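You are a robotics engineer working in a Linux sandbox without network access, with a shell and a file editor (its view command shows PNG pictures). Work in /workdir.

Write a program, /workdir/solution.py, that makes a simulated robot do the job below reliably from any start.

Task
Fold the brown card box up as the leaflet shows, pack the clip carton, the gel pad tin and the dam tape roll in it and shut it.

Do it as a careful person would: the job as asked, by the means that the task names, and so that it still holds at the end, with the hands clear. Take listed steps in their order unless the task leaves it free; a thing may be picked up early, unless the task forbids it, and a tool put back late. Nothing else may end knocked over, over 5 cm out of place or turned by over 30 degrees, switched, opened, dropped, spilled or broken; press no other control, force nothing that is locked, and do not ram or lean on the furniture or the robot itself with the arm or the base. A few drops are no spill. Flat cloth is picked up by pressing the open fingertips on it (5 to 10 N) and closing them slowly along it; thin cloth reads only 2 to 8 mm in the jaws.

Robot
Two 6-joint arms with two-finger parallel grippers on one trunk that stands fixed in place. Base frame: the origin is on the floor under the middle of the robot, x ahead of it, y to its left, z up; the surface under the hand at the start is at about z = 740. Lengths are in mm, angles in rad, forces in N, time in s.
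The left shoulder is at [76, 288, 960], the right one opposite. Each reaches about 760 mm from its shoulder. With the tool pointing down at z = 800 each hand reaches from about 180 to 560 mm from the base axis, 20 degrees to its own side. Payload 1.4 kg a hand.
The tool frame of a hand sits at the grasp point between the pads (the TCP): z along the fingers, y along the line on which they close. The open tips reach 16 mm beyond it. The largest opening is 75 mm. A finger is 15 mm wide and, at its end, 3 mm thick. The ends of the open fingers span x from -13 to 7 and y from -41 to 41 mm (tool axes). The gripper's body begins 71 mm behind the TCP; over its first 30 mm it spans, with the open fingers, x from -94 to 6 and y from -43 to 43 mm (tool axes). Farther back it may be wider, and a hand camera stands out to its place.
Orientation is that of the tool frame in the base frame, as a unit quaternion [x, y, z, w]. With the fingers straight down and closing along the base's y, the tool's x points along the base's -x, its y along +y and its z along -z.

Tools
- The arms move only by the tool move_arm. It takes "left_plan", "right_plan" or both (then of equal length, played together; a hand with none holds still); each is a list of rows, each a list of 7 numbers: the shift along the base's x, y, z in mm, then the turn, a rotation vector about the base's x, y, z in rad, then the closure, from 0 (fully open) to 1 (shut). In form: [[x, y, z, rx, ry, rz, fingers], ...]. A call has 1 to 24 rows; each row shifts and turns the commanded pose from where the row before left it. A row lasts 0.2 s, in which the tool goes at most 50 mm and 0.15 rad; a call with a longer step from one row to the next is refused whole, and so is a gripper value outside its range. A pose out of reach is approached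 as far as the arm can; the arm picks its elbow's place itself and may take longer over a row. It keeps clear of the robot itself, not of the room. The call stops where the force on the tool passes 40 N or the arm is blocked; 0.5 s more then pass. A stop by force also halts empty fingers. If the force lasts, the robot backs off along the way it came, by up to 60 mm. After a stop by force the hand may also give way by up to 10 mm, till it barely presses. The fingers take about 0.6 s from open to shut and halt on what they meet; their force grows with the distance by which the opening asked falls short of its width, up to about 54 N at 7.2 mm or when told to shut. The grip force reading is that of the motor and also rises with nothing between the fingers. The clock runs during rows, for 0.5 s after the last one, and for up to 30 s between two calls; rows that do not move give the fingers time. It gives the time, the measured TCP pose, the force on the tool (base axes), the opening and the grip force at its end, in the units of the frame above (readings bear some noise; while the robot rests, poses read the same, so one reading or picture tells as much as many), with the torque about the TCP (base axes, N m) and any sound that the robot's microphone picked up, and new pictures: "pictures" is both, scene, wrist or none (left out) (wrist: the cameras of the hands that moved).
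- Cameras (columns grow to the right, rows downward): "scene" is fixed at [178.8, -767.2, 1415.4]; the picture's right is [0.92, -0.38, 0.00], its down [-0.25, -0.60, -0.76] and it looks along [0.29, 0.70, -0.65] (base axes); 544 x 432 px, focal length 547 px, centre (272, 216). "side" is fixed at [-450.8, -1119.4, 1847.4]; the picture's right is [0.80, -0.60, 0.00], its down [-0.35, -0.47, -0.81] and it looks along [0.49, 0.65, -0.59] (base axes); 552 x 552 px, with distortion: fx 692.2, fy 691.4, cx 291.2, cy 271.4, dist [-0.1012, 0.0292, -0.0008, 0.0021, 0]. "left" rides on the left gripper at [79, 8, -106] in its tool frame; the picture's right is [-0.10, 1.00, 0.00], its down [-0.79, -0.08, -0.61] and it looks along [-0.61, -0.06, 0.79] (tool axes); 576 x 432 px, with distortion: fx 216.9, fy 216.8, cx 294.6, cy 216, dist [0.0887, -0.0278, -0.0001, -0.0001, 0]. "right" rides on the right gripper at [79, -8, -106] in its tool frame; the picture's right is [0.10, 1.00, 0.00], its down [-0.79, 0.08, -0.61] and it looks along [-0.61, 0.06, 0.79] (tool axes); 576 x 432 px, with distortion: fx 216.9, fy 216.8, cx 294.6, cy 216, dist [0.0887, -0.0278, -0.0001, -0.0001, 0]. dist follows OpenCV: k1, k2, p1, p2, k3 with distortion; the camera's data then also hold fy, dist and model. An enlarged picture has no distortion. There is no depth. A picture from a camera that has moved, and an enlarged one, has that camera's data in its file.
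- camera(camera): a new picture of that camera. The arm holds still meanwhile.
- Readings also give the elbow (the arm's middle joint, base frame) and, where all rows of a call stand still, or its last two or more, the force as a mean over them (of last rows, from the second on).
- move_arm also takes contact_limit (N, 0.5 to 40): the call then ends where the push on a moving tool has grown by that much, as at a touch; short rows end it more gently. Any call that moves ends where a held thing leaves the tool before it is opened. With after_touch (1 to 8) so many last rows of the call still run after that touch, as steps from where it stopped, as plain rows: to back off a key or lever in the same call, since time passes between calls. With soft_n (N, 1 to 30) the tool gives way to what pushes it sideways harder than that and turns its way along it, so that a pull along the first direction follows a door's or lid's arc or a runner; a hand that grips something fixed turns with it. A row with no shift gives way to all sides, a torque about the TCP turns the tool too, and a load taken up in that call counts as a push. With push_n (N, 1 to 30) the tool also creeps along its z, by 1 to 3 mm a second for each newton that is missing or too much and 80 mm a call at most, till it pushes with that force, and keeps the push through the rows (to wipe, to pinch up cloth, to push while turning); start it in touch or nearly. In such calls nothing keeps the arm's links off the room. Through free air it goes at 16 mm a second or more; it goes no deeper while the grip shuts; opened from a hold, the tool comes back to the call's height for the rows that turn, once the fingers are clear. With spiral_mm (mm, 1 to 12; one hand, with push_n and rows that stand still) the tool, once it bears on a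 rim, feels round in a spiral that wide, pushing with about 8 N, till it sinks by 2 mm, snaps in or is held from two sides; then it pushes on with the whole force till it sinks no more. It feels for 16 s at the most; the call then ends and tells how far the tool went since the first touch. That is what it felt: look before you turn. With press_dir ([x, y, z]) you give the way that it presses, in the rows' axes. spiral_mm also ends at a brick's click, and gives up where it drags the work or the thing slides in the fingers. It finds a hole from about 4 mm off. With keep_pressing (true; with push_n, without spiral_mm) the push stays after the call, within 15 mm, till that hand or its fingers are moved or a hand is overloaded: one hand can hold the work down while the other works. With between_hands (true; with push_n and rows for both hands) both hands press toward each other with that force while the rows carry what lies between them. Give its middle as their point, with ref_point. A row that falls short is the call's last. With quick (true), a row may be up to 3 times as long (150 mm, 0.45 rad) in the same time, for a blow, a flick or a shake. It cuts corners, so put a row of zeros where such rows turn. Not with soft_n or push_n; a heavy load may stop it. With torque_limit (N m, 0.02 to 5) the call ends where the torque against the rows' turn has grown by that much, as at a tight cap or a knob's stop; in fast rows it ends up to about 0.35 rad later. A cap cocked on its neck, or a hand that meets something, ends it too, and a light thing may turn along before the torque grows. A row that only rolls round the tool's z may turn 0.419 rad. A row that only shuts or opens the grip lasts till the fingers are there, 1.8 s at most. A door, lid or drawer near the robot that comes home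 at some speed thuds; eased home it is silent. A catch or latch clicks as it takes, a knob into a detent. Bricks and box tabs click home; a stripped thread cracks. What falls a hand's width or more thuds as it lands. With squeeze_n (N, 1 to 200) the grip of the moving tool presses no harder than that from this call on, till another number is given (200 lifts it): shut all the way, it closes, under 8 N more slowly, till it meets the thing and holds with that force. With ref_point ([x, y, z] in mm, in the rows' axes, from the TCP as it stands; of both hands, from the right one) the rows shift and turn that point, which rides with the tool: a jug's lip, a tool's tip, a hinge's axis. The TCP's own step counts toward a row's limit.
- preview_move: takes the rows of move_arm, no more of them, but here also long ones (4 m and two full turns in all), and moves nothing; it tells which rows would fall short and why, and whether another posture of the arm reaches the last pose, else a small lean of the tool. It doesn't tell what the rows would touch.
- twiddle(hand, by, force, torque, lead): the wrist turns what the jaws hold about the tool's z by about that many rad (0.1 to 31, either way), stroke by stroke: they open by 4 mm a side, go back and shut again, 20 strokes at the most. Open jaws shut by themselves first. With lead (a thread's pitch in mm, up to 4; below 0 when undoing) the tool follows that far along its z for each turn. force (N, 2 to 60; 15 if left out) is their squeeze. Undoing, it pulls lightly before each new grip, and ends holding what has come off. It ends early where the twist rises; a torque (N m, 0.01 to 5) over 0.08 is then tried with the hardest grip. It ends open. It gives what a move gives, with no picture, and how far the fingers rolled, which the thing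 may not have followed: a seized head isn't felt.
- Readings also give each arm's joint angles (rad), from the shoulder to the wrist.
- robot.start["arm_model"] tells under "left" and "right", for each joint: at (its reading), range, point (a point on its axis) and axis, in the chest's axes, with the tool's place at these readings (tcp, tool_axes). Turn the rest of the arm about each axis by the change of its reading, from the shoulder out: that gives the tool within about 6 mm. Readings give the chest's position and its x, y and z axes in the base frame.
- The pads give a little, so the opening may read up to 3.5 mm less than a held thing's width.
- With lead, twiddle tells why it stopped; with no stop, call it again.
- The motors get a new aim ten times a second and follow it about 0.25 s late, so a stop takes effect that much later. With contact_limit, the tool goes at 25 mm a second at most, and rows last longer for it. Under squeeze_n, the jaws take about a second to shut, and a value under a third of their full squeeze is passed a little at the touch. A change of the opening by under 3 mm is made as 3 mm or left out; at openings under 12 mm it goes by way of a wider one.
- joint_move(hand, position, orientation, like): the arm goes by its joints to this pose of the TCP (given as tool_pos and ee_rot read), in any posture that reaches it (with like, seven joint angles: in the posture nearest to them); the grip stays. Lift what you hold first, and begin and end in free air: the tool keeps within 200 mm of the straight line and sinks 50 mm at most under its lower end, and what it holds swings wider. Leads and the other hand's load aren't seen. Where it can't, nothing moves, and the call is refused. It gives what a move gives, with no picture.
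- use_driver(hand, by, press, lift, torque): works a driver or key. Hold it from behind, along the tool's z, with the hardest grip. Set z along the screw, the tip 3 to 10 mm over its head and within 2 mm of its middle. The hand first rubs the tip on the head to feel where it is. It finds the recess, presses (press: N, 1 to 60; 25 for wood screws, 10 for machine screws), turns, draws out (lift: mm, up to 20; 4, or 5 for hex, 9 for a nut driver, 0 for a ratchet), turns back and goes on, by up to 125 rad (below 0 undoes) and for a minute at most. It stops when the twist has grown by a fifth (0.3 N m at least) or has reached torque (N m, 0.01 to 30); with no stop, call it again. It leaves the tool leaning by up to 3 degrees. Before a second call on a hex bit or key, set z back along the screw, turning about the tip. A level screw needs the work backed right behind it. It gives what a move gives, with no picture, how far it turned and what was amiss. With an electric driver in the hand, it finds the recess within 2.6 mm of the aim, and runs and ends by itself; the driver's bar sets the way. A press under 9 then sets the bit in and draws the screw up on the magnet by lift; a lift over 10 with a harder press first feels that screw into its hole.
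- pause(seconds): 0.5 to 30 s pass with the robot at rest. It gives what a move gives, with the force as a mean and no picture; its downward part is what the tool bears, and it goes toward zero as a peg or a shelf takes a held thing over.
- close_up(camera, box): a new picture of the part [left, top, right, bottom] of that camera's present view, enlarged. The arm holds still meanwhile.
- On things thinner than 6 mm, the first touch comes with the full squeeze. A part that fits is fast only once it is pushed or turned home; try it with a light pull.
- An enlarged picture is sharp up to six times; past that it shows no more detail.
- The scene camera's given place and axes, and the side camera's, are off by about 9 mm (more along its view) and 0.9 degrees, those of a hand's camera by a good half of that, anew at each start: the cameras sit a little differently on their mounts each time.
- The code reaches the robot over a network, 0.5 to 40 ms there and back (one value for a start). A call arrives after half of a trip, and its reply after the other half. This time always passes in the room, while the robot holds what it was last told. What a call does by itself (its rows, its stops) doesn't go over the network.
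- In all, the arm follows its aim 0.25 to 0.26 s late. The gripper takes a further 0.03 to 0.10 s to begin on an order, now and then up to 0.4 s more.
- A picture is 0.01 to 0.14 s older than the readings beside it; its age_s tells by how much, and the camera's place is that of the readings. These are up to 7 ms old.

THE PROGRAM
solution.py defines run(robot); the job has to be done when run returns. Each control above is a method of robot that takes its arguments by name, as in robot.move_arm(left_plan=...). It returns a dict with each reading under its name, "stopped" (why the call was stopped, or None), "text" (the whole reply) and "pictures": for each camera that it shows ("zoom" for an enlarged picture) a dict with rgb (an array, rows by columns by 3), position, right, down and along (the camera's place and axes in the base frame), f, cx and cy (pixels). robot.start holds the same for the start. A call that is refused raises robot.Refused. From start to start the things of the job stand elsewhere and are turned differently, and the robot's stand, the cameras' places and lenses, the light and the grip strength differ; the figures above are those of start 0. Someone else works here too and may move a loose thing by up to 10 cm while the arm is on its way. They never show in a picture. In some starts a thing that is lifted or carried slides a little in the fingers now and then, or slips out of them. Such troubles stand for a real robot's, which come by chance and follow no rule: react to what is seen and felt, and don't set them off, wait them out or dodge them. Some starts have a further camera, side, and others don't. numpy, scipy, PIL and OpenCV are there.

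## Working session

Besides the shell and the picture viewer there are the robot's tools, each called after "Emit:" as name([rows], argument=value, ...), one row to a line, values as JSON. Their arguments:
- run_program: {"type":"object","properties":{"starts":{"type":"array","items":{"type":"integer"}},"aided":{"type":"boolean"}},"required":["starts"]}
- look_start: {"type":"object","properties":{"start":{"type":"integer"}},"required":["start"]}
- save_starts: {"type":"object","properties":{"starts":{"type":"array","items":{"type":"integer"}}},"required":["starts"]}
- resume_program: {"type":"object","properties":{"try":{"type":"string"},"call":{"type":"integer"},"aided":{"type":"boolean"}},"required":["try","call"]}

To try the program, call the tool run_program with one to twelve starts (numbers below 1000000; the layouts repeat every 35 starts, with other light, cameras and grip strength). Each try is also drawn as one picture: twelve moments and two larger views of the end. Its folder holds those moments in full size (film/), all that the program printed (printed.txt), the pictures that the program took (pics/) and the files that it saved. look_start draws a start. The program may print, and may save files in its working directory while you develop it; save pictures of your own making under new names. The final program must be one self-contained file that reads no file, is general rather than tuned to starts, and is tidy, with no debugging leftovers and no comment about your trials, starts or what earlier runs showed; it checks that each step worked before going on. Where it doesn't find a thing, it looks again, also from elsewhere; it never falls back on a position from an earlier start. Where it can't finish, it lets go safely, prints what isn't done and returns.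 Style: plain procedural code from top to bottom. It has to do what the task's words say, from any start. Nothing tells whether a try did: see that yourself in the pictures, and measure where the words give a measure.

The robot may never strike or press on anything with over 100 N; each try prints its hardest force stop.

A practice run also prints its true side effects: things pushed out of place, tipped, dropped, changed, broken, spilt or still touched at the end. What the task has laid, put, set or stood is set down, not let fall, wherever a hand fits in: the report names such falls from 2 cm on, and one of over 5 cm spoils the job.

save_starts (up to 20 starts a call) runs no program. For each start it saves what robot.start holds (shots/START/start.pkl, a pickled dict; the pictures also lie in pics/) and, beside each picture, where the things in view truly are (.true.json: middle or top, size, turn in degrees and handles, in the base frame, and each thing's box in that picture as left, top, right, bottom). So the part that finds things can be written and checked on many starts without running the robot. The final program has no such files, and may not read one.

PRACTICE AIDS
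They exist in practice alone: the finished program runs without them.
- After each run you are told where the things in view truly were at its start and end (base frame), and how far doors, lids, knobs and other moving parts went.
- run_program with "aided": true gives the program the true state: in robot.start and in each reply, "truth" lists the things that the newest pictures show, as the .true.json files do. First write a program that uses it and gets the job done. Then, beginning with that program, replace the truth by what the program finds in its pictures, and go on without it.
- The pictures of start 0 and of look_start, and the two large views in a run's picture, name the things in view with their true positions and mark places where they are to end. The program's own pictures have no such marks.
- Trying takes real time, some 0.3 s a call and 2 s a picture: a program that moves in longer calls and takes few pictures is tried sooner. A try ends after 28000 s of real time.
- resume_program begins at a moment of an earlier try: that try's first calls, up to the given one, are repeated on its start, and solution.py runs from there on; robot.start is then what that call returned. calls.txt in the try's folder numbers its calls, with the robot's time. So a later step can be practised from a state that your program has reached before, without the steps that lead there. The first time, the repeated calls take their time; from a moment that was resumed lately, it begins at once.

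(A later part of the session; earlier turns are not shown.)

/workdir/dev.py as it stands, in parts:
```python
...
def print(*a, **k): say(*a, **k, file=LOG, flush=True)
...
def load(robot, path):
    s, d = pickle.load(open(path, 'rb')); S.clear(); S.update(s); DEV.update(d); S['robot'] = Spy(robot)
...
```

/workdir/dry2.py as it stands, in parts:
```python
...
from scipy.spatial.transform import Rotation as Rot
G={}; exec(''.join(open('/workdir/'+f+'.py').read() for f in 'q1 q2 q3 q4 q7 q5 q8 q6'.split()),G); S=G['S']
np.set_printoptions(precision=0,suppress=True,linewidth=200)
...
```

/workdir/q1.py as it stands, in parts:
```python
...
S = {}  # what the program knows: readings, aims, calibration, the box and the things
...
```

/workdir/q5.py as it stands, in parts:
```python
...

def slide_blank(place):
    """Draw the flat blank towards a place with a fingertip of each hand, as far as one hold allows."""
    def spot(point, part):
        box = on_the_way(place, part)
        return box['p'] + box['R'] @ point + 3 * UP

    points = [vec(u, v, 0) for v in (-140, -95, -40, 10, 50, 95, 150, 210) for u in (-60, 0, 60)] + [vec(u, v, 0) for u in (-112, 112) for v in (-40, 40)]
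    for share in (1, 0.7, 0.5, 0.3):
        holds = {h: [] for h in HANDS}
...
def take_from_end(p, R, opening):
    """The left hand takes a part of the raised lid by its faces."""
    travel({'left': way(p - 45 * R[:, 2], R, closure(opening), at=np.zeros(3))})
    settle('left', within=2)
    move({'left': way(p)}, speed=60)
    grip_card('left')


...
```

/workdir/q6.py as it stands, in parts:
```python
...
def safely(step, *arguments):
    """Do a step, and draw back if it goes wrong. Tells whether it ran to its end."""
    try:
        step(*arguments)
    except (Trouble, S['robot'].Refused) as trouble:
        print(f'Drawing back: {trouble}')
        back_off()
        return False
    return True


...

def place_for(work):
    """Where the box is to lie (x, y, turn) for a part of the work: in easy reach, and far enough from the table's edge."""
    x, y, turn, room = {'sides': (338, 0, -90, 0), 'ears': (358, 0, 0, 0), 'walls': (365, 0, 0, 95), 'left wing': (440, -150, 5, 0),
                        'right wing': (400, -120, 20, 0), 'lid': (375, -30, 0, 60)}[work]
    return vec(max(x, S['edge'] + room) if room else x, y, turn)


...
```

Emit:
resume_program(try="095_start122", call=428, aided=true)

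```text
start 122: the program ran to its end; ended at 1255 s after 26 calls; force stops 1, the hardest at 40 N; side effects: none; picture: runs/096_start122/film.png
truly, at the start (base frame, mm): brown card box middle [334.0, 4.0, 741.0], turned -71.0 degrees; clip carton middle [494.0, -256.0, 750.0], turned -28.0 degrees; brown card box inside top [336.0, 5.0, 743.0], turned -71.0 degrees; gel pad tin middle [508.0, -153.0, 749.0], turned -114.0 degrees; dam tape roll middle [376.0, 270.0, 749.0], turned 173.0 degrees; brown card box right side middle [371.0, -101.0, 741.0], turned to -0.0 degrees (shut 90.0, open 0.0); brown card box right front ear middle [281.0, -132.0, 741.0], turned to -0.0 degrees (shut 90.0, open 0.0); brown card box left side middle [298.0, 109.0, 741.0], turned to 0.0 degrees (shut 90.0, open 0.0); brown card box left back ear middle [386.0, 140.0, 741.0], turned to 0.0 degrees (shut 90.0, open 0.0); brown card box right back ear middle [459.0, -70.0, 741.0], turned to 0.0 degrees (shut 90.0, open 0.0); brown card box left front ear middle [208.0, 78.0, 741.0], turned to -0.0 degrees (shut 90.0, open 0.0); brown card box back wall middle [423.0, 35.0, 741.0], turned to -0.0 degrees (shut 90.0, open 0.0); brown card box front wall middle [246.0, -26.0, 741.0], turned to -0.0 degrees (shut 90.0, open 0.0); brown card box wall top middle [220.0, -36.0, 741.0], turned to -0.0 degrees (shut 90.0, open 0.0); brown card box left lid wing middle [477.0, 160.0, 741.0], turned to 0.0 degrees (shut 90.0, open 0.0); brown card box inner wall middle [194.0, -45.0, 741.0], turned to -0.0 degrees (shut 90.0, open 0.0)
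truly, at the end (base frame, mm): brown card box middle [386.0, -30.0, 741.0], turned -2.0 degrees; clip carton middle [430.0, -31.0, 753.0], turned 88.0 degrees; brown card box inside top [386.0, -28.0, 743.0], turned -2.0 degrees; gel pad tin middle [377.0, -6.0, 752.0], turned -70.0 degrees; dam tape roll middle [337.0, -52.0, 752.0], turned 172.0 degrees; brown card box left back ear middle [329.0, 38.0, 766.0], turned to 89.4 degrees (shut 90.0, open 0.0); brown card box back wall middle [388.0, 41.0, 766.0], turned to 87.4 degrees (shut 90.0, open 0.0); brown card box wall top middle [384.0, -96.0, 791.0], turned to 88.7 degrees (shut 90.0, open 0.0); brown card box front wall middle [384.0, -99.0, 766.0], turned to 89.4 degrees (shut 90.0, open 0.0); brown card box right back ear middle [447.0, 34.0, 766.0], turned to 89.4 degrees (shut 90.0, open 0.0); brown card box left front ear middle [326.0, -94.0, 766.0], turned to 89.6 degrees (shut 90.0, open 0.0); brown card box inner wall middle [384.0, -92.0, 767.0], turned to 90.5 degrees (shut 90.0, open 0.0); brown card box lid flap middle [384.0, -87.0, 770.0], turned to 86.8 degrees (shut 90.0, open 0.0); brown card box right front ear middle [441.0, -97.0, 766.0], turned to 89.6 degrees (shut 90.0, open 0.0); brown card box lid middle [386.0, -22.0, 790.0], turned to 92.8 degrees (shut 90.0, open 0.0); brown card box left lid wing middle [304.0, -23.0, 772.0], turned to 88.6 degrees (shut 90.0, open 0.0)
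truly, parts that move: brown card box right side turns from 90 (shut) to 0 (open) degrees: -0 at the start, -0 to 138.9 on the way, 89.3 at the end; brown card box right front ear turns from 90 (shut) to 0 (open) degrees: -0 at the start, -8.9 to 153.7 on the way, 89.6 at the end; brown card box left side turns from 90 (shut) to 0 (open) degrees: 0 at the start, 0 to 138.5 on the way, 89.2 at the end; brown card box left back ear turns from 90 (shut) to 0 (open) degrees: 0 at the start, -8.2 to 154.4 on the way, 89.4 at the end; brown card box right back ear turns from 90 (shut) to 0 (open) degrees: 0 at the start, -8.9 to 153.8 on the way, 89.4 at the end; brown card box left front ear turns from 90 (shut) to 0 (open) degrees: -0 at the start, -8.2 to 153.9 on the way, 89.6 at the end; brown card box back wall turns from 90 (shut) to 0 (open) degrees: -0 at the start, -2 to 90.5 on the way, 87.4 at the end; brown card box front wall turns from 90 (shut) to 0 (open) degrees: -0 at the start, -1.6 to 91.2 on the way, 89.4 at the end
```

```bash
cd /workdir; cat runs/096_start122/log.txt; awk '/shut_lid lid/{f=1} f' runs/095_start122/log.txt | head -14
```

```text
loaded (np.float64(0.4000000000000057), '/workdir/runs/095_start122/ck_428.pkl')
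> 428 shut_lid lid t 1191
   1422 r -100 88 48 e 0 1 -1 w0.0 F 0 0 -9 | 387 -30 741 -1 0 bw=37 iw=90 llw=89 lf=68 rlw=90 wt=89
   1423 l -4 64 107 e -0 -2 0 w71.8 F -1 -0 -0 | bw=90 lid=5
   1426 l -14 65 101 e 4 -1 -4 w71.8 F -2 0 -1 | lid=14
   1426 l -28 65 92 e 3 -1 -6 w71.8 F -2 -0 -2 | lid=33
   1426 l -37 64 85 e 4 -2 -5 w68.5 F -2 0 -2 | lid=46
   1426 l -44 65 77 e 5 -1 -4 w68.8 F -1 -0 -3 | lid=57
   1431 l -45 65 76 e 4 -1 -5 w68.8 F -1 0 -3 | 
   1433 r -137 52 144 e 2 -2 -4 w47.0 F 0 0 0 | lid=59
   1434 r -136 53 105 e 2 -1 -3 w47.0 F 0 0 0 | 
   1436 r -117 49 79 e -1 -5 -6 w31.4 l -46 64 70 e 3 -2 -11 w68.5 F 4 0 -0 | 386 -33 741 -2 0 bw=87 lid=68 lf=117
   1438 r -120 49 48 e 2 -5 -6 w31.4 l -58 63 63 e -3 -3 -4 w65.5 F 4 0 -2 | 386 -31 741 -2 0 lid=81 lf=112 rbe=89
   1444 l -58 63 63 e -2 -3 -5 w65.9 F -2 0 -4 | 
   1445 r -151 0 122 e -1 0 -3 w31.1 F 0 0 0 | lbe=89 lf=93
   1446 r -123 -3 98 e 1 -3 -2 w15.2 F 0 0 0 | 
   1447 r -125 -3 65 e -1 -3 -1 w15.2 F 0 0 0 | lid=86
   1448 r -125 -3 49 e -1 -3 -1 w15.2 l -60 65 50 e -2 -1 -3 w62.5 F 0 0 -6 | lid=92 lf=87
   1454 r -152 0 129 e -2 0 -1 w15.2 l 12 65 90 e 2 -1 -0 w62.5 F 0 0 0 | 
  seen #48 0.76 383 -30 -1.8 bw=88 lid=94 lf=88 | err 0.2 0.3 -0.1 
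  T 454  [386.0, -30.0, 741.0] -2.0 0 ls=89.2
> 428 shut_lid lid t 1191
   1422 r -100 88 48 e -0 1 -1 w0.0 F 0 0 -9 | 387 -30 741 -1 0 bw=37 iw=90 llw=89 lf=68 rlw=90 wt=89
   1423 l -4 64 107 e 0 -2 -0 w71.8 F -1 -0 -0 | bw=90 lid=4
   1426 l -14 65 100 e 4 -1 -4 w71.8 F -2 0 -1 | lid=14
   1426 l -27 64 92 e 3 -2 -7 w71.8 F -2 -0 -2 | lid=32
   1426 l -37 64 84 e 5 -2 -5 w68.8 F -2 -0 -2 | lid=46
   1426 l -44 65 77 e 5 -1 -4 w68.8 F -1 -0 -3 | lid=57
   1431 l -44 66 76 e 5 -0 -5 w68.8 F -1 -0 -3 | 
   1433 r -132 51 147 e 2 -3 -4 w42.2 F 0 0 0 | lid=59
   1434 r -132 52 107 e 2 -2 -4 w42.2 F 0 0 0 | 
   1436 r -113 51 88 e 3 -3 -2 w28.5 l -46 64 71 e 3 -2 -10 w68.8 F 4 0 -0 | 387 -22 741 -3 0 bw=85 lbe=89 lid=74 lf=86 rbe=89
   1438 r -121 47 56 e 1 -7 -0 w28.5 l -53 64 64 e 2 -2 -3 w65.9 F 4 0 -2 | bw=90 lid=76 lf=98
   1444 l -51 64 58 e 4 -2 -9 w65.9 F -2 0 -4 | bw=87 lid=86 lf=92
   1445 r -152 -0 122 e -2 -0 -3 w28.1 F 0 0 0 | 
```

Emit:
resume_program(try="095_start124", call=405, aided=true)

```text
start 124: the program ran to its end; ended at 1171 s after 28 calls; force stops 0; side effects: none; picture: runs/097_start124/film.png
truly, at the start (base frame, mm): brown card box middle [461.0, 2.0, 741.0], turned -178.0 degrees; clip carton middle [331.0, -407.0, 750.0], turned 138.0 degrees; brown card box inside top [461.0, 0.0, 743.0], turned -178.0 degrees; gel pad tin middle [306.0, -292.0, 749.0], turned 158.0 degrees; dam tape roll middle [437.0, 249.0, 749.0], turned -169.0 degrees; brown card box right lid wing middle [368.0, -187.0, 741.0], turned to 0.0 degrees (shut 90.0, open 0.0); brown card box right back ear middle [354.0, -96.0, 741.0], turned to 0.0 degrees (shut 90.0, open 0.0); brown card box lid middle [468.0, -180.0, 741.0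], turned to -0.0 degrees (shut 90.0, open 0.0); brown card box lid flap middle [471.0, -264.0, 741.0], turned to 0.0 degrees (shut 90.0, open 0.0); brown card box back wall middle [465.0, -92.0, 741.0], turned to -0.0 degrees (shut 90.0, open 0.0); brown card box right side middle [350.0, -2.0, 741.0], turned to -0.0 degrees (shut 90.0, open 0.0); brown card box left lid wing middle [569.0, -180.0, 741.0], turned to 0.0 degrees (shut 90.0, open 0.0); brown card box left back ear middle [576.0, -87.0, 741.0], turned to 0.0 degrees (shut 90.0, open 0.0); brown card box right front ear middle [347.0, 92.0, 741.0], turned to -0.0 degrees (shut 90.0, open 0.0); brown card box left side middle [573.0, 6.0, 741.0], turned to -0.0 degrees (shut 90.0, open 0.0); brown card box front wall middle [458.0, 95.0, 741.0], turned to -0.0 degrees (shut 90.0, open 0.0)
truly, at the end (base frame, mm): brown card box middle [376.0, -21.0, 741.0], turned -3.0 degrees; clip carton middle [422.0, -21.0, 753.0], turned -93.0 degrees; brown card box inside top [376.0, -19.0, 743.0], turned -3.0 degrees; gel pad tin middle [366.0, 6.0, 752.0], turned 154.0 degrees; dam tape roll middle [329.0, -37.0, 752.0], turned -171.0 degrees; brown card box left back ear middle [320.0, 48.0, 766.0], turned to 89.8 degrees (shut 90.0, open 0.0); brown card box back wall middle [380.0, 49.0, 766.0], turned to 88.0 degrees (shut 90.0, open 0.0); brown card box wall top middle [373.0, -87.0, 791.0], turned to 88.9 degrees (shut 90.0, open 0.0); brown card box right back ear middle [439.0, 42.0, 766.0], turned to 89.4 degrees (shut 90.0, open 0.0); brown card box front wall middle [373.0, -90.0, 766.0], turned to 89.4 degrees (shut 90.0, open 0.0); brown card box left front ear middle [315.0, -84.0, 766.0],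 turned to 89.6 degrees (shut 90.0, open 0.0); brown card box inner wall middle [373.0, -83.0, 766.0], turned to 90.2 degrees (shut 90.0, open 0.0); brown card box lid flap middle [373.0, -79.0, 768.0], turned to 86.6 degrees (shut 90.0, open 0.0); brown card box lid middle [377.0, -14.0, 789.0], turned to 93.2 degrees (shut 90.0, open 0.0); brown card box left lid wing middle [294.0, -13.0, 771.0], turned to 88.5 degrees (shut 90.0, open 0.0); brown card box left side middle [290.0, -16.0, 766.0], turned to 89.4 degrees (shut 90.0, open 0.0)
truly, parts that move: brown card box right lid wing turns from 90 (shut) to 0 (open) degrees: 0 at the start, -0.2 to 151.2 on the way, 88.8 at the end; brown card box right back ear turns from 90 (shut) to 0 (open) degrees: 0 at the start, -10 to 154.1 on the way, 89.4 at the end; brown card box lid turns from 90 (shut) to 0 (open) degrees: -0 at the start, -0.7 to 93.2 on the way, 93.2 at the end; brown card box lid flap turns from 90 (shut) to 0 (open) degrees: 0 at the start, -17 to 115.1 on the way, 86.6 at the end; brown card box back wall turns from 90 (shut) to 0 (open) degrees: -0 at the start, -1.5 to 90.5 on the way, 88 at the end; brown card box right side turns from 90 (shut) to 0 (open) degrees: -0 at the start, -0 to 139.4 on the way, 89.4 at the end; brown card box left lid wing turns from 90 (shut) to 0 (open) degrees: 0 at the start, 0 to 150.5 on the way, 88.5 at the end; brown card box left back ear turns from 90 (shut) to 0 (open) degrees: 0 at the start, -11.6 to 153.7 on the way, 89.8 at the end
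```

```bash
cd /workdir; tail -13 runs/097_start124/log.txt; cat q2.py
```

```text
   1431 l -40 66 74 e 8 -0 -7 w68.1 F -0 0 -1 | 
   1433 r -139 51 147 e 0 -3 -2 w47.0 F 0 0 0 | 378 -28 741 -1 0 lid=57
   1434 r -138 54 107 e 1 0 -2 w47.0 F 0 0 0 | 
   1436 r -116 50 82 e 0 -4 -4 w31.4 l -46 64 75 e 2 -2 -6 w68.1 F 4 -0 -0 | 376 -20 741 -2 0 lid=66 lf=106
   1438 r -120 49 49 e 2 -5 -5 w31.4 l -54 66 63 e 1 0 -4 w65.1 F 4 -0 -2 | lid=78 lf=110
   1444 l -52 66 62 e 3 0 -6 w65.1 F -2 0 -4 | bw=86 lid=82 lf=108 rbe=89
   1445 r -151 -0 123 e -1 -0 -2 w31.1 F 0 0 0 | lbe=89 lf=92
   1446 r -125 -2 97 e -1 -2 -3 w15.2 F 0 0 0 | 
   1447 r -126 -2 64 e -2 -2 -2 w15.2 F 0 0 0 | lid=87
   1448 r -127 -1 47 e -3 -1 -3 w15.2 l -57 67 49 e 1 1 -3 w62.2 F 0 0 -6 | bw=89 lid=92 lf=88
   1454 r -155 1 130 e -5 1 0 w15.2 l 13 67 86 e 3 1 -4 w62.2 F 0 0 0 | 
  seen #44 0.82 382 -24 -3.0 bw=86 lid=93 lf=88 | err 0.5 -0.4 -0.1 
  T 433  [376.0, -21.0, 741.0] -3.0 0 lfe=89.6

# ---------------------------------------------------------------- the blank

def mirrored(outline):
    return [(-x, y) for x, y in outline[::-1]]


def whole(half):
    return half + mirrored(half)


def blank_panels():
    """Each panel's parent, a point and the axis of its crease, and its outline when flat (x to the right, y to the lid)."""
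    panels = {
        'base': (None, None, None, whole([(86.5, -69), (86.5, 69)])),
        'front wall': ('base', (0, -69), (-1, 0), whole([(88, -118), (88, -69)])),
        'wall top': ('front wall', (0, -118), (-1, 0), whole([(84.3, -125), (84.3, -118)])),
        'inner wall': ('wall top', (0, -125), (-1, 0),
                       whole([(31, -172.2), (31, -175.2), (65, -175.2), (65, -172.2), (81, -172.2), (81, -125)])),
        'back wall': ('base', (0, 69), (1, 0), whole([(86.7, 69), (86.7, 118.3)])),
        'lid': ('back wall', (0, 118.3), (1, 0), whole([(82, 118.3), (82, 246.2)])),
        'lid flap': ('lid', (0, 246.2), (1, 0), whole([(77, 246.2), (65.5, 288)]))}
    for s, name, turn in ((1, 'right', list), (-1, 'left', mirrored)):
        panels[name + ' side'] = ('base', (86.5 * s, 0), (0, -s), turn([(86.5, -66.8), (136, -66.8), (136, 66.8), (86.5, 66.8)]))
        panels[name + ' front ear'] = (name + ' side', (0, -65.6), (-1, 0),
                                       turn([(90, -65.6), (90, -125.5), (124.5, -125.5), (134, -105.5), (134, -65.6)]))
        panels[name + ' back ear'] = (name + ' side', (0, 65.7), (1, 0),
                                      turn([(90, 65.7), (134, 65.7), (134, 102.5), (124.5, 123), (90, 123)]))
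        panels[name + ' lid wing'] = ('lid', (82 * s, 0), (0, -s),
                                      turn([(82, 125.5), (89, 127), (99, 133), (108, 144), (117, 159), (123.5, 170.5), (123.5, 225), (82, 240.9)]))
    return panels


def within(outline, x, y):
    outline = np.asarray(outline, float)
    inside = np.zeros(np.shape(x), bool)
    for (x0, y0), (x1, y1) in zip(outline, np.roll(outline, -1, 0)):
        if y0 != y1:
            inside ^= ((y0 > y) != (y1 > y)) & (x < x0 + (y - y0) * (x1 - x0) / (y1 - y0))
    return inside


def edge_points():
    """Points along the panels' edges: panel, place, outward direction, and whether the edge is a crease."""
    slot = [(29.3, -65.2), (29.3, -60.3), (66, -60.3), (66, -65.2)]
    rows = []
    for i, outline in [*enumerate(p[3] for p in PANELS.values()), (0, slot), (0, mirrored(slot))]:
        outline = np.array(outline, float)
        for a, b in zip(outline, np.roll(outline, -1, 0)):
            count, along = int(np.linalg.norm(b - a) / 4), unit(b - a)
            rows += [[i, *(a + (b - a) * (k + 0.5) / count), along[1], -along[0]] for k in range(count)]
    rows = np.array(rows)
    beyond = (rows[:, 1:3] + 0.4 * rows[:, 3:5]).T
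    crease = np.any([within(p[3], *beyond) & (rows[:, 0] != i) for i, p in enumerate(PANELS.values())], 0)
    return rows[:, 0].astype(int), rows[:, 1:3], rows[:, 3:5], crease


PANELS = blank_panels()
INDEX = {name: i for i, name in enumerate(PANELS)}
EDGE_PANEL, EDGE_PLACE, EDGE_OUT, EDGE_CREASE = edge_points()


def flat_box(x, y, yaw):
    return dict(p=vec(x, y, TABLE + 1.5), R=about(UP, yaw), angles=np.zeros(len(PANELS)))  # the base's own angle is its tilt


def panel_frames(box):
    """For each panel the turn and the shift that take its flat coordinates to the base frame."""
    tilt, crease = about([-1, 0, 0], box['angles'][0]), vec(0, 69, 0)
    turns, shifts = [box['R'] @ tilt], [box['p'] + box['R'] @ (crease - tilt @ crease)]
    for degrees, (parent, point, axis, _) in list(zip(box['angles'], PANELS.values()))[1:]:
        R, t = turns[INDEX[parent]], shifts[INDEX[parent]]
        fold, point = about([*axis, 0], degrees), vec(*point, 0)
        turns.append(R @ fold)
        shifts.append(t + R @ (point - fold @ point))
    return np.array(turns), np.array(shifts)


def changed(box, **angles):
    new = dict(box, angles=box['angles'].copy())
    for name, degrees in angles.items():
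        new['angles'][INDEX[name.replace('_', ' ')]] = degrees
    return new


def angle(name):
    return S['box']['angles'][INDEX[name]]


def pose_on(box, name, point, R):
    """Where a point and axes of the flat blank lie on their panel."""
    turn, shift = (part[INDEX[name]] for part in panel_frames(box))
    return shift + turn @ point, turn @ R


def outline_points(box):
    """Points along all the panels' edges, as they are folded."""
    turns, shifts = panel_frames(box)
    return shifts[EDGE_PANEL] + np.einsum('nij,nj->ni', turns[EDGE_PANEL, :, :2], EDGE_PLACE)


# ---------------------------------------------------------------- cameras

def project(cam, points):
    d = (np.asarray(points, float) - cam['position']) @ cam['axes']
    depth = np.maximum(d[..., 2], 1e-3)
    x, y = np.clip(d[..., 0] / depth, -1.9, 1.9), np.clip(d[..., 1] / depth, -1.9, 1.9)
    k1, k2, p1, p2, k3 = cam['dist']
    r2 = np.minimum(x * x + y * y, cam['r2'])
    scale = 1 + k1 * r2 + k2 * r2 ** 2 + k3 * r2 ** 3
    x, y = x * scale + 2 * p1 * x * y + p2 * (r2 + 2 * x * x), y * scale + p1 * (r2 + 2 * y * y) + 2 * p2 * x * y
    return np.stack([x, y], -1) * cam['focal'] + cam['centre']


def camera_of(picture):
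    axes = Rotation.from_matrix(np.column_stack([picture['right'], picture['down'], picture['along']])).as_matrix()
    height, width = picture['rgb'].shape[:2]
    return dict(rgb=picture['rgb'], position=np.array(picture['position'], float), axes=axes, size=vec(width, height),
                focal=vec(picture['f'], picture.get('fy') or picture['f']), centre=vec(picture['cx'], picture['cy']),
                dist=np.zeros(5) if picture.get('dist') is None else picture['dist'],
                r2=1.1 * (width ** 2 + height ** 2) / (2 * picture['f']) ** 2)


def nudged(cam, change):
    return dict(cam, position=cam['position'] + change[:3], axes=rot(change[3:6]) @ cam['axes'])


def hand_view(hand, picture):
    """A hand camera's picture with the camera in the tool's axes, and the joints' readings."""
    cam, (p, R) = camera_of(picture), read_pose(hand)
    return dict(cam, position=R.T @ (cam['position'] - p), axes=R.T @ cam['axes'], hand=hand, joints=read_joints(hand))


def in_base(view, cal=None):
    """The camera of a hand's view, placed in the base frame by the calibration."""
    cal = S['cal'][view['hand']] if cal is None else cal
    cam, (p, R) = nudged(view, cal[11:]), true_pose(view['hand'], view['joints'], cal)
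    return dict(cam, position=p + R @ cam['position'], axes=R @ cam['axes'])


def pick(image, pixels, order=1):
    return map_coordinates(image, [pixels[..., 1] - 0.5, pixels[..., 0] - 0.5], order=order, mode='nearest')


def in_picture(cam, pixels, border=4):
    return ((pixels > border) & (pixels < cam['size'] - border)).all(-1)


def brownness(rgb):
    """Red over blue: high on card, low on the table and the robot, whatever the shade."""
    rgb = cv2.GaussianBlur(rgb.astype(np.float32), (0, 0), 0.8) + 12
    return np.log(rgb[..., 0] / rgb[..., 2])


def card_mask(rgb):
    """+1 on card, -1 on bright things of other colours, 0 on dark ones."""
    brown, bright = brownness(rgb), cv2.blur(rgb.max(2), (3, 3)) > 70
    level = cv2.threshold(np.uint8(np.clip(brown[bright], -0.2, 0.8) * 200 + 40), 0, 255, cv2.THRESH_OTSU)[0] / 200 - 0.2
    return np.where(brown > level, 1, -1).astype(np.float32) * bright


def top_view(cam, image, z, step):
    """An image of the camera laid onto the plane at height z, rows along x and columns along y."""
    x, y = np.meshgrid(np.arange(0, 950, step), np.arange(-700, 700, step), indexing='ij')
    pixels = project(cam, np.stack([x, y, np.full(x.shape, z)], -1))
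    uv = np.float32(pixels - 0.5)
    return cv2.remap(image, uv[..., 0], uv[..., 1], cv2.INTER_LINEAR), in_picture(cam, pixels, 1)


def search_box(cam, box):
    """The box's place and turn, by its outline anywhere on the table, and how well that matches (up to 1)."""
    step, half, eye = 4, 85, cam['position']
    image, seen = top_view(cam, card_mask(cam['rgb']), TABLE + 3, step)
    image = np.pad(image * seen, half)
    best = (-1,)
    for yaw in range(-180, 180, 3):
        shape = np.zeros((2 * half + 1,) * 2, np.uint8)
        for turn, shift, panel in zip(*panel_frames(dict(box, R=about(UP, yaw))), PANELS.values()):
            rays = shift + np.array(panel[3]) @ turn[:, :2].T - eye
            corners = (eye + rays * (TABLE + 3 - eye[2]) / rays[:, 2:] - box['p']) / step + half
            cv2.fillPoly(shape, [np.int32(corners[:, 1::-1] * 16)], 1, shift=4)
        template = np.float32(2.0 * shape - cv2.dilate(shape, np.ones((11, 11))))
        score = cv2.matchTemplate(image, template, cv2.TM_CCORR) / np.abs(template).sum()
        i, j = np.unravel_index(score.argmax(), score.shape)
        best = max(best, (score[i, j], i * step, j * step - 700, yaw))
    return dict(flat_box(*best[1:]), angles=box['angles']), best[0]


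def flat_edges(box):
    """The cut edges on the upper face of the flat blank: points and outward directions."""
    cut = ~EDGE_CREASE
    return (np.c_[EDGE_PLACE[cut], np.full(cut.sum(), 1.5)] @ box['R'].T + box['p'],
            np.c_[EDGE_OUT[cut], np.zeros(cut.sum())] @ box['R'].T)


def align_roughly(cam, box, reach):
    """Turn the camera, by up to `reach` degrees, so that the flat blank's outline has card inside and none outside."""
    points, out = flat_edges(box)
    mask = cv2.GaussianBlur(card_mask(cam['rgb']), (0, 0), 1.5)
    pairs = np.stack([points - 6 * out, points + 6 * out])[:, ::3]
    best, turn = -1e9, np.zeros(3)
    for span in (reach, reach / 3):
        centre = turn
        for step in np.stack(np.meshgrid(*[np.linspace(-span, span, n) for n in (11, 11, 5)]), -1).reshape(-1, 3):
            pixels = project(nudged(cam, np.r_[0, 0, 0, cam['axes'] @ np.radians(centre + step)]), pairs)
            values = pick(mask, pixels, 0) * in_picture(cam, pixels).all(0)
            if (values[0] - values[1]).sum() > best:
                best, turn = (values[0] - values[1]).sum(), centre + step
    return nudged(cam, np.r_[0, 0, 0, cam['axes'] @ np.radians(turn)])


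def align(cam, box, reaches=(14, 8, 5, 3, 3)):
    """Move the camera so that the flat blank's outline lies on the picture's edges. Gives it and the count of points that fit."""
    points, out = flat_edges(box)
    rgb = cam['rgb'].astype(np.float32)
    card = cv2.GaussianBlur(rgb[..., 0] - rgb[..., 2], (0, 0), 0.7)
    robot = cv2.dilate(cv2.morphologyEx(np.uint8(rgb.max(2) < 70), cv2.MORPH_OPEN, np.ones((5, 5))), np.ones((7, 7)))
    change, fitting = np.zeros(6), 0
    for reach in reaches:
        now = nudged(cam, change)
        pixels = project(now, points)
        along = project(now, points + np.cross(UP, out)) - pixels
        normal = along[:, ::-1] * [-1, 1] / (np.linalg.norm(along, axis=1)[:, None] + 1e-9)
        offsets = np.arange(-reach - 1, reach + 1.1, 0.5)
        line = pixels[:, None] + normal[:, None] * offsets[:, None]
        profile = pick(card, line)
        drop, offsets = (profile[:, :-4] - profile[:, 4:]) * (1 - pick(robot, line[:, 2:-2], 0)), offsets[2:-2]
        k = np.clip((drop * np.exp(-0.5 * (offsets / reach) ** 2)).argmax(1), 1, len(offsets) - 2)
        a, b, c = (drop[np.arange(len(k)), k + i] for i in (-1, 0, 1))
        found = pixels + normal * (offsets[k] + np.clip(0.25 * (a - c) / np.minimum(a - 2 * b + c, -1e-6), -0.5, 0.5))[:, None]
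        ok = in_picture(cam, pixels) & (b > 12) & (a > 0) & (c > 0)
        if ok.sum() < 30:
            return cam, 0
        fit = least_squares(lambda v: np.r_[((project(nudged(cam, v), points[ok]) - found[ok]) * normal[ok]).sum(1), v / ([30] * 3 + [0.1] * 3)],
                            change, loss='cauchy', f_scale=reach / 6, x_scale=[1] * 3 + [0.005] * 3, max_nfev=15)
        change, fitting = fit.x, int((np.abs(fit.fun[:-6]) < 0.7).sum())
    return nudged(cam, change), fitting


# ---------------------------------------------------------------- calibration

TIP_MARKS = np.array([[5.5, -38.65, 14.5], [5.5, 38.65, 14.5]])  # the open fingers' corners that stand out in their camera
CAL_SPREAD = np.r_[[0.008] * 3, [0.04] * 3, [4] * 3, [0.006] * 2, [6] * 3, [0.006] * 3]  # joints' zeros, arm's foot, camera's mount


def find_tips(view):
    """The pixels of the two open fingers' ends, or None against a dark ground."""
    grey, found = view['rgb'].astype(np.float32).mean(2), []
    for mark in TIP_MARKS:
        pixel = project(view, mark)
        along, corner = unit(pixel - project(view, mark * [0, 1.04, 0] - [0, 0, 10])), np.int32(pixel) - 32
        patch = cv2.resize(grey[corner[1]:corner[1] + 84, corner[0]:corner[0] + 64], None, fx=4, fy=4, interpolation=cv2.INTER_CUBIC)
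        dark = np.percentile(patch, 4)
        labels = cv2.connectedComponents(np.uint8(patch < dark + 30))[1]
        if not labels[-1].any():
            return None
        points = np.argwhere(labels == np.bincount(labels[-1][labels[-1] > 0]).argmax())[:, ::-1]
        x, y = points[(points @ along).argmax()]
        if y < 24 or not 20 <= x < patch.shape[1] - 20:
            return None
        light = np.percentile(patch[y - 24:y + 12, x - 20:x + 20], 65)
        labels = cv2.connectedComponents(np.uint8(patch < (dark + light) / 2 + 3))[1]
        if light < dark + 55 or not labels[y, x]:
            return None
        points = np.argwhere(labels == labels[y, x])[:, ::-1]
        far = points @ along
        end = points[far > far.max() - 12].mean(0)
        found.append((end + along * (far.max() - end @ along) + 0.5) / 4 + corner)
    return np.array(found)


def calibration_errors(values):
    """Misfits of both arms' calibration and the blank's spots to all that the hand cameras have seen."""
    cal, spots = dict(zip(HANDS, values[:34].reshape(2, 17))), values[34:].reshape(-1, 3)
    errors = [cal[h] / CAL_SPREAD for h in HANDS] + [(spots - S['spots']).ravel() / 1000]
    for view, spot, position, axes in S['views']:
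        cam, box = in_base(view, cal[view['hand']]), flat_box(*spots[spot])
        errors.append((cam['position'] + 150 * cam['axes'][:, 2] - box['p'] - box['R'] @ (position + 150 * axes[:, 2])) / 0.7)
        errors.append(cv2.Rodrigues(cam['axes'] @ (box['R'] @ axes).T)[0].ravel() / 0.0025)
    for h in HANDS:
        if S['tips'][h]:
            seen = np.median([tips for _, tips in S['tips'][h]], 0)
            errors.append((project(nudged(S['tips'][h][0][0], cal[h][11:]), TIP_MARKS) - seen).ravel() / 0.3)
    return np.concatenate(errors)


def learn_from(hand, picture, rough):
    """Fit the flat blank in a hand's picture, and improve the calibration and the blank's place by it."""
    view, box = hand_view(hand, picture), S['box']
    tips = find_tips(view) if S['arm'][hand]['grip'] == 0 else None
    if tips is not None:
        S['tips'][hand].append((dict(view, rgb=None), tips))
    cam, fitting = align(align_roughly(in_base(view), box, rough), box)
    if fitting < 110:
        return False
    S['views'].append((dict(view, rgb=None), len(S['spots']) - 1, box['R'].T @ (cam['position'] - box['p']), box['R'].T @ cam['axes']))
    recalibrate()
    return True


def recalibrate():
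    values = np.r_[S['cal']['left'], S['cal']['right'], np.ravel(S['spots'])]
    steps = np.r_[CAL_SPREAD, CAL_SPREAD, np.ones(len(values) - 34)] / 100
    slopes = None
    for _ in range(4):
        errors = calibration_errors(values)
        if slopes is None:
            slopes = np.column_stack([calibration_errors(values + step) - errors for step in np.diag(steps)])
            weights = np.ones(len(errors))
        else:
            weights = (1 + (errors / 3) ** 2) ** -0.5
        values = values - steps * np.linalg.lstsq(slopes * weights[:, None], errors * weights, rcond=None)[0]
    for h, cal in zip(HANDS, values[:34].reshape(2, 17)):
        arm = S['arm'][h]
        q, S['cal'][h] = joints_for(h, arm['p'], arm['R']), cal
        arm['p'], arm['R'] = true_pose(h, q)
    S['spots'] = list(values[34:].reshape(-1, 3))
    S['box'] = flat_box(*S['spots'][-1])


def viewing_poses(hand, count):
    """Poses of the fingertips from which the hand's camera sees much of the blank, with the joints as unlike as can be."""
    s, points = SIDE[hand], flat_edges(S['box'])[0][::4]
    lens, poses = S['lens'][hand], []
    for x, y, z, lean, pitch, roll in np.stack(np.meshgrid([310, 390, 470], [-60, 40, 140, 240], [815, 870], [-10, 20, 45], [-25, 5], [-65, -20, 25, 70]), -1).reshape(-1, 6):
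        R = about([-s, 0, 0], lean) @ about([0, 1, 0], pitch) @ about(UP, roll * s) @ DOWN
        p = vec(x, y * s, z) - R @ TIP
        if margin(hand, p, R) > 0.2 and min((p + R @ [100, 0, -120])[0], (p + R @ [-44, 0, -200])[0]) > 220:
            pixels = project(dict(lens, position=p + R @ lens['position'], axes=R @ lens['axes']), points)
            clear = in_picture(lens, pixels, 10) & (pixels[:, 1] < 190 + 0.6 * np.abs(pixels[:, 0] - 290))
            poses.append((clear.mean(), p + R @ TIP, R, joints_for(hand, p, R)))
    poses = sorted(poses, key=lambda pose: -pose[0])[:max(40, len(poses) // 3)]
    chosen = poses[:1]
    while len(chosen) < count:
        chosen.append(max(poses, key=lambda pose: min(np.linalg.norm(pose[3] - c[3]) for c in chosen)))
    return [pose[1:3] for pose in chosen]
```

```bash
cd /workdir && cat mk.sh b.sh; python -c "import black" ; python -c "import yapf"; python -c "import autopep8"; python -c "import pyflakes"; which ruff black; cat q1.py q2.py q3.py q4.py q7.py q5.py q8.py q6.py | awk '{n++} length>120{a++} length>130{b++} length>140{c++} length>150{d++} END{print n,a,b,c,d}'; python --version
```

```text
#!/bin/bash
cat "$@" > /workdir/solution.py
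#!/bin/bash
cd /workdir; ./mk.sh q1.py q2.py q3.py q4.py q7.py q5.py q8.py q6.py dev.py aid.py x.py; python -m pyflakes solution.py 2>/dev/null | grep -v redefinition; python -c "import solution"
1832 112 56 24 10
Python 3.13.15Traceback (most recent call last):
  File "<string>", line 1, in <module>
    import black
ModuleNotFoundError: No module named 'black'
Traceback (most recent call last):
  File "<string>", line 1, in <module>
    import yapf
ModuleNotFoundError: No module named 'yapf'
Traceback (most recent call last):
  File "<string>", line 1, in <module>
    import autopep8
ModuleNotFoundError: No module named 'autopep8'
Traceback (most recent call last):
  File "<string>", line 1, in <module>
    import pyflakes
ModuleNotFoundError: No module named 'pyflakes'
which: no ruff in (/usr/local/sbin:/usr/local/bin:/usr/sbin:/usr/bin:/sbin:/bin)
which: no black in (/usr/local/sbin:/usr/local/bin:/usr/sbin:/usr/bin:/sbin:/bin)
```

```bash
cd /workdir && grep -H "would meet" runs/0[789]*/log.txt | cut -c1-120 | head -20; cat > t30.py <<'E'
import sys,pickle,numpy as np
G={}; exec(''.join(open('/workdir/'+f+'.py').read() for f in 'q1 q2 q3 q4 q7 q5 q8 q6'.split()),G); S=G['S']
np.set_printoptions(precision=2,suppress=True,linewidth=200)
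import glob,re
from scipy.spatial.transform import Rotation as Rot
class Fake:
    class Refused(Exception): pass
    def __getattr__(s,n): return lambda **kw: dict(S['reply'],stopped=None,text='')
om=G['move']
for d in sorted(glob.glob('runs/089_*')+glob.glob('runs/095_*')):
    L=open(d+'/log.txt').read().split('\n')
    idx=[i for i,l in enumerate(L) if l.startswith('>')]
    for a,b in zip(idx,idx[1:]):
        if 'slide_blank' not in L[a]: continue
        c=L[a].split()[1]; S.clear(); S.update(pickle.load(open(f'{d}/ck_{c}.pkl','rb'))[0]); S['robot']=Fake()
        stop=[re.sub(r'.*?(blocked|meet|40 N).*',r'\1',l)+' '+l.split()[1]+(' L' if 'left hand' in l else ' R') for l in L[a:b] if 'STOP' in l and 'back_off' not in l]
        rec=[]
        def mv(ways,**kw):
            w={h:x if isinstance(x,list) else [x] for h,x in ways.items()}
            path=G['sample'](w,kw.get('speed',200),kw.get('turn',.65))
            info={}
            for h in path:
                qs=np.array([G['joints_for'](h,s['p'],s['R']) for s in path[h]])
                P=np.array([G['forward'](h,q)[2] for q in qs])
                pl=G['aims'](h,path[h])
                Ps=np.array([G['forward'](h,G['inverse'](h,*s['sent']))[2] for s in pl])
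                info[h]=(np.max(-G['SIDE'][h]*qs[:,0]),P[:,3,0].min(),Ps[:,3,0].min(),max(np.linalg.norm(s['sent'][0]-G['forward'](h,q)[0]) for s,q in zip(pl,qs)))
            rec.append(info); om(ways,**kw)
            if len(rec)==3: raise StopIteration
        G['move']=mv
        try: G['slide_blank'](G['place_for']('sides'))
        except StopIteration: pass
        print(d[5:],c,' | '.join(f"{h[0]} sw {max(r[h][0] for r in rec):.2f} x {min(r[h][1] for r in rec):.0f} {min(r[h][2] for r in rec):.0f} off {max(r[h][3] for r in rec):.0f}" for h in G['HANDS']),stop)
E
python t30.py
```

```text
runs/082_start0/log.txt:   STOP 105 pry_up:1149 None ["left hand out of reach, approached as far as the arm can: row 6 (
runs/082_start0/log.txt:   STOP 106 back_off:710 None ["left hand out of reach, approached as far as the arm can: row 7 
runs/082_start0/log.txt:   STOP 117 pry_up:1149 None ["left hand out of reach, approached as far as the arm can: row 6 (
runs/082_start0/log.txt:   STOP 118 back_off:710 None ["left hand out of reach, approached as far as the arm can: row 7 
runs/082_start0/log.txt:   STOP 129 pry_up:1149 None ["left hand out of reach, approached as far as the arm can: row 6 (
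runs/082_start0/log.txt:   STOP 130 back_off:710 None ["left hand out of reach, approached as far as the arm can: row 7 
runs/082_start0/log.txt:   STOP 141 pry_up:1149 None ["left hand out of reach, approached as far as the arm can: row 6 (
runs/082_start0/log.txt:   STOP 142 back_off:710 None ["left hand out of reach, approached as far as the arm can: row 7 
runs/086_start16/log.txt:   STOP 72 slide_blank:1052 None ["right hand out of reach, approached as far as the arm can: r
runs/086_start16/log.txt:   STOP 75 back_off:733 None ["right hand out of reach, approached as far as the arm can: row 7
runs/086_start22/log.txt:   STOP 426 shut_lid:1422 None ['left hand out of reach, approached as far as the arm can: row 
runs/086_start22/log.txt:   STOP 427 back_off:733 None ['left hand out of reach, approached as far as the arm can: row 7
runs/086_start72/log.txt:   STOP 475 shut_lid:1422 None ['left hand out of reach, approached as far as the arm can: row 
runs/086_start72/log.txt:   STOP 476 back_off:733 None ['left hand out of reach, approached as far as the arm can: row 7
runs/089_start71/log.txt:   STOP 74 slide_blank:1053 None ["right hand out of reach, approached as far as the arm can: r
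runs/089_start71/log.txt:   STOP 77 back_off:733 None ["right hand out of reach, approached as far as the arm can: row 7
runs/095_start121/log.txt:   STOP 75 slide_blank:1071 None ["right hand out of reach, approached as far as the arm can: 
runs/095_start121/log.txt:   STOP 78 back_off:733 None ["right hand out of reach, approached as far as the arm can: row 
089_start70 51 l sw 0.57 x 398 389 off 81 | r sw 0.72 x 277 267 off 64 []
089_start70 66 l sw 0.57 x 383 377 off 89 | r sw 0.59 x 277 266 off 56 []
089_start70 77 l sw 0.80 x 268 262 off 66 | r sw 0.38 x 359 358 off 94 []
089_start71 71 l sw 0.68 x 220 208 off 119 | r sw 0.45 x 216 208 off 77 ['meet 74 R']
089_start71 81 l sw 0.68 x 220 208 off 117 | r sw 0.45 x 223 214 off 78 ['40 N 85 R']
089_start71 92 l sw 0.86 x 275 270 off 77 | r sw 0.71 x 298 292 off 49 ['40 N 98 L']
089_start71 108 l sw 0.73 x 274 263 off 67 | r sw 0.40 x 356 348 off 64 []
089_start71 122 l sw 0.73 x 274 270 off 46 | r sw 0.42 x 376 375 off 75 ['blocked 129 R']
089_start71 139 l sw 0.73 x 274 264 off 47 | r sw 0.37 x 378 378 off 97 []
089_start73 58 l sw 0.71 x 312 307 off 28 | r sw 0.60 x 340 337 off 85 []
089_start74 72 l sw 0.39 x 431 416 off 99 | r sw 0.36 x 343 329 off 93 []
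089_start75 55 l sw 0.52 x 309 296 off 62 | r sw 0.45 x 397 397 off 110 ['blocked 59 R']
089_start75 69 l sw 0.52 x 309 297 off 56 | r sw 0.44 x 363 363 off 101 []
089_start76 69 l sw 0.74 x 270 257 off 85 | r sw 0.36 x 448 434 off 76 []
089_start76 80 l sw 0.74 x 270 263 off 48 | r sw 0.36 x 360 357 off 76 []
089_start77 56 l sw 0.54 x 304 290 off 70 | r sw 0.35 x 421 421 off 109 ['blocked 60 R']
089_start77 70 l sw 0.54 x 304 290 off 68 | r sw 0.45 x 373 373 off 94 []
089_start78 56 l sw 0.74 x 275 263 off 56 | r sw 0.51 x 405 398 off 117 []
089_start78 67 l sw 0.76 x 275 269 off 76 | r sw 0.41 x 360 358 off 98 []
089_start79 69 l sw 0.45 x 373 359 off 75 | r sw 0.56 x 286 274 off 68 []
089_start79 84 l sw 0.87 x 258 252 off 77 | r sw 0.36 x 382 380 off 92 []
089_start80 67 l sw 0.71 x 295 290 off 34 | r sw 0.66 x 332 331 off 89 []
089_start82 63 l sw 0.80 x 314 310 off 44 | r sw 0.38 x 358 356 off 72 []
089_start84 62 l sw 0.54 x 304 290 off 71 | r sw 0.36 x 418 418 off 112 []
089_start84 73 l sw 0.54 x 304 294 off 60 | r sw 0.44 x 357 353 off 119 []
095_start107 51 l sw 0.43 x 384 378 off 67 | r sw 0.58 x 281 268 off 80 []
095_start110 56 l sw 0.52 x 308 296 off 62 | r sw 0.45 x 398 398 off 110 []
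095_start110 67 l sw 0.52 x 308 304 off 55 | r sw 0.44 x 356 353 off 91 []
095_start112 52 l sw 0.54 x 303 289 off 70 | r sw 0.35 x 421 421 off 109 ['blocked 56 R']
095_start112 63 l sw 0.54 x 303 289 off 71 | r sw 0.45 x 421 417 off 93 []
095_start116 60 l sw 0.62 x 266 255 off 77 | r sw 0.76 x 315 309 off 52 []
095_start116 75 l sw 0.76 x 266 262 off 55 | r sw 0.65 x 305 297 off 66 []
095_start116 86 l sw 0.76 x 266 262 off 50 | r sw 0.41 x 368 366 off 67 []
095_start116 97 l sw 0.76 x 266 262 off 49 | r sw 0.38 x 367 365 off 87 []
095_start116 108 l sw 0.76 x 266 260 off 50 | r sw 0.36 x 366 364 off 87 []
095_start116 117 l sw 0.76 x 266 262 off 50 | r sw 0.37 x 364 362 off 93 []
095_start118 70 l sw 0.52 x 279 274 off 44 | r sw 0.90 x 298 290 off 79 ['blocked 77 R']
095_start118 84 l sw 0.39 x 321 313 off 56 | r sw 0.74 x 276 264 off 75 []
095_start118 95 l sw 0.51 x 362 360 off 77 | r sw 0.60 x 276 266 off 53 []
095_start118 106 l sw 0.76 x 273 266 off 81 | r sw 0.38 x 365 363 off 98 []
095_start119 57 l sw 0.54 x 304 290 off 71 | r sw 0.36 x 418 418 off 112 []
095_start119 68 l sw 0.54 x 304 291 off 62 | r sw 0.45 x 356 352 off 99 []
095_start120 53 l sw 0.43 x 324 317 off 50 | r sw 0.60 x 271 258 off 75 []
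095_start120 64 l sw 0.54 x 338 330 off 71 | r sw 0.39 x 360 358 off 97 []
095_start120 70 l sw 0.78 x 275 269 off 63 | r sw 0.39 x 356 352 off 96 []
095_start121 70 l sw 0.66 x 283 277 off 61 | r sw 0.87 x 214 198 off 126 ['meet 75 R']
095_start121 85 l sw 0.68 x 285 279 off 48 | r sw 0.61 x 268 258 off 61 []
095_start121 96 l sw 0.45 x 364 359 off 70 | r sw 0.61 x 268 258 off 56 []
095_start121 107 l sw 0.73 x 279 271 off 85 | r sw 0.39 x 362 361 off 95 []
095_start122 74 l sw 0.49 x 311 303 off 63 | r sw 0.47 x 356 352 off 97 ['40 N 77 L']
095_start122 83 l sw 0.75 x 312 308 off 39 | r sw 0.47 x 356 352 off 92 []
095_start124 46 l sw 0.74 x 272 261 off 72 | r sw 0.37 x 369 361 off 54 []
095_start124 57 l sw 0.74 x 272 269 off 42 | r sw 0.39 x 359 357 off 74 []
095_start124 68 l sw 0.74 x 272 262 off 47 | r sw 0.37 x 366 364 off 97 []
095_start125 45 l sw 0.85 x 240 226 off 121 | r sw 0.30 x 361 355 off 62 []
095_start125 57 l sw 0.73 x 277 266 off 61 | r sw 0.38 x 326 317 off 63 []
095_start125 68 l sw 0.73 x 277 273 off 47 | r sw 0.41 x 362 359 off 82 []
095_start125 79 l sw 0.73 x 277 267 off 50 | r sw 0.38 x 362 360 off 112 []
095_start127 71 l sw 0.75 x 271 258 off 82 | r sw 0.38 x 443 430 off 73 []
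095_start127 82 l sw 0.75 x 271 259 off 61 | r sw 0.38 x 363 361 off 99 []
```

```bash
cd /workdir && for d in runs/089_start* runs/095_start*; do echo -n "$d "; grep "   hold " $d/log.txt | python -c "
import sys,re,numpy as np
for l in sys.stdin:
    f=eval(re.search(r'\[.*\]',l).group()); print(l.split()[1][0],int(np.linalg.norm(f)),end=' ')
print()"; done; grep -H "40 N" runs/08[3-9]*/log.txt runs/095*/log.txt | grep STOP | awk '{print $1,$4,$9,$10}' | sed 's/:[0-9]* / /' | column -c 200; grep -B3 -A3 "hold_down:1180" runs/095_start125/log.txt | cut -c1-200
```

```text
runs/089_start70 r 25 l 25 r 25 r 23 l 27 l 28 
runs/089_start71 r 24 l 25 r 26 r 24 l 23 l 23 
runs/089_start73 r 25 l 23 r 24 r 24 l 21 l 23 
runs/089_start74 r 25 l 20 r 26 r 24 l 22 l 22 
runs/089_start75 r 25 l 26 r 24 r 26 l 25 l 27 
runs/089_start76 r 23 l 22 r 25 r 25 l 24 l 25 
runs/089_start77 r 25 l 25 r 25 r 26 l 26 l 26 
runs/089_start78 r 24 l 23 r 23 r 24 l 23 l 24 
runs/089_start79 r 26 l 23 r 26 r 24 l 22 l 24 
runs/089_start80 r 25 l 25 r 24 r 23 l 24 l 24 
runs/089_start82 r 23 l 26 r 25 r 27 l 26 l 24 
runs/089_start84 r 23 l 24 r 22 r 22 l 26 l 26 
runs/095_start107 r 24 l 22 r 24 r 22 l 23 l 24 
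runs/095_start110 r 26 l 26 r 25 r 26 l 25 l 26 
runs/095_start112 r 25 l 25 r 25 r 25 l 25 l 26 
runs/095_start116 r 26 l 24 r 27 r 27 l 26 l 24 
runs/095_start118 r 25 l 24 r 26 r 25 l 23 l 24 
runs/095_start119 r 27 l 24 r 24 r 24 l 28 l 26 
runs/095_start120 r 23 l 24 r 25 r 26 l 25 l 27 
runs/095_start121 r 23 l 24 r 23 r 22 l 25 l 24 
runs/095_start122 r 24 l 23 r 25 r 26 l 22 l 21 
runs/095_start124 r 23 l 24 r 24 r 24 l 25 l 25 
runs/095_start125 r 22 l 24 r 22 r 22 l 24 l 24 
runs/095_start127 r 24 l 23 r 25 r 25 l 24 l 23 
> 104 pry_up left side t 304
  seen #11 0.91 338 6 -93.4 ls=13 | err -0.4 0.8 -0.4 
> 114 push_over left side t 333
   STOP 117 hold_down:1180 stopped in row 6 (right hand): the force on the tool passed its limit at 40 N (the readings are from after the stop); the commanded pose is now the measured one []
Drawing back: a move was cut short (stopped in row 6 (right hand): the force on the tool passed its limit at 40 N (the readings are from after the stop); the commanded pose is now the measured one)
  seen #12 0.92 339 6 -93.4  | err 0.2 -0.1 -0.4 
> 124 push_over left side t 360bash: column: command not found
```

```bash
cd /workdir && grep -H "40 N" runs/08[3-9]*/log.txt runs/095*/log.txt | grep STOP | awk '{print $1,$3,$4,$8,$9}' | grep -v roll_front; ls runs/095_start125/ | head -5; sed -n 114,119p runs/095_start125/calls.txt; grep -n "def pry_up" -A14 solution.py | cut -c1-150
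```

```text
runs/085_start40/log.txt: 161 grip_card:1079 3 (right
runs/086_start15/log.txt: 103 pry_up:1179 1 (left
runs/086_start19/log.txt: 134 pry_up:1180 13 (right
runs/089_start71/log.txt: 85 slide_blank:1055 12 (right
runs/089_start71/log.txt: 98 slide_blank:1060 3 (left
runs/089_start82/log.txt: 134 hold_down:1164 6 (left
runs/095_start122/log.txt: 77 slide_blank:1071 4 (left
runs/095_start125/log.txt: 117 hold_down:1180 6 (right
calls.txt
ck_104.pkl
ck_114.pkl
ck_124.pkl
ck_142.pkl
114 333.3 s close_up
115 338.6 s move_arm
116 344.3 s move_arm
117 346.0 s move_arm
118 349.0 s move_arm
119 349.7 s joint_move
1191:def pry_up(name):
1192-    """Raise a flat side wall's edge: one fingertip bears just inside the crease, the other nips the edge and rolls over it."""
1193-    hand = work_at(name)[0]
1194-    R, opening, spot = tool(90, 4, -18), 62.5, vec(-7.5, 25, 1.5)
1195-    travel({hand: local(spot + 7.5 * UP, R, closure(opening), at=pad_corner(R, opening))})
1196-    settle(hand)
1197-    move({hand: [local(spot), local(force=-20 * UP)]}, speed=30)
1198-    move({hand: local(grip=1)}, hold=6, squeeze_n=12)
1199-    move({hand: local(spot, tool(90, -38, -18), at=pad_corner(R, S['reply'][hand + '_width']))}, turn=0.4, hold=12)
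1200-    move({hand: local(spot, tool(90, -22, -18))}, turn=0.4)
1201-    move({hand: local(spot, grip=closure(70), at=pad_corner(R, 70), force=-3 * UP, seconds=0.8)}, squeeze_n=200)
1202-    S['box'] = changed(S['box'], **{name: 17})
1203-    lift_off(hand)
1204-
1205-
```

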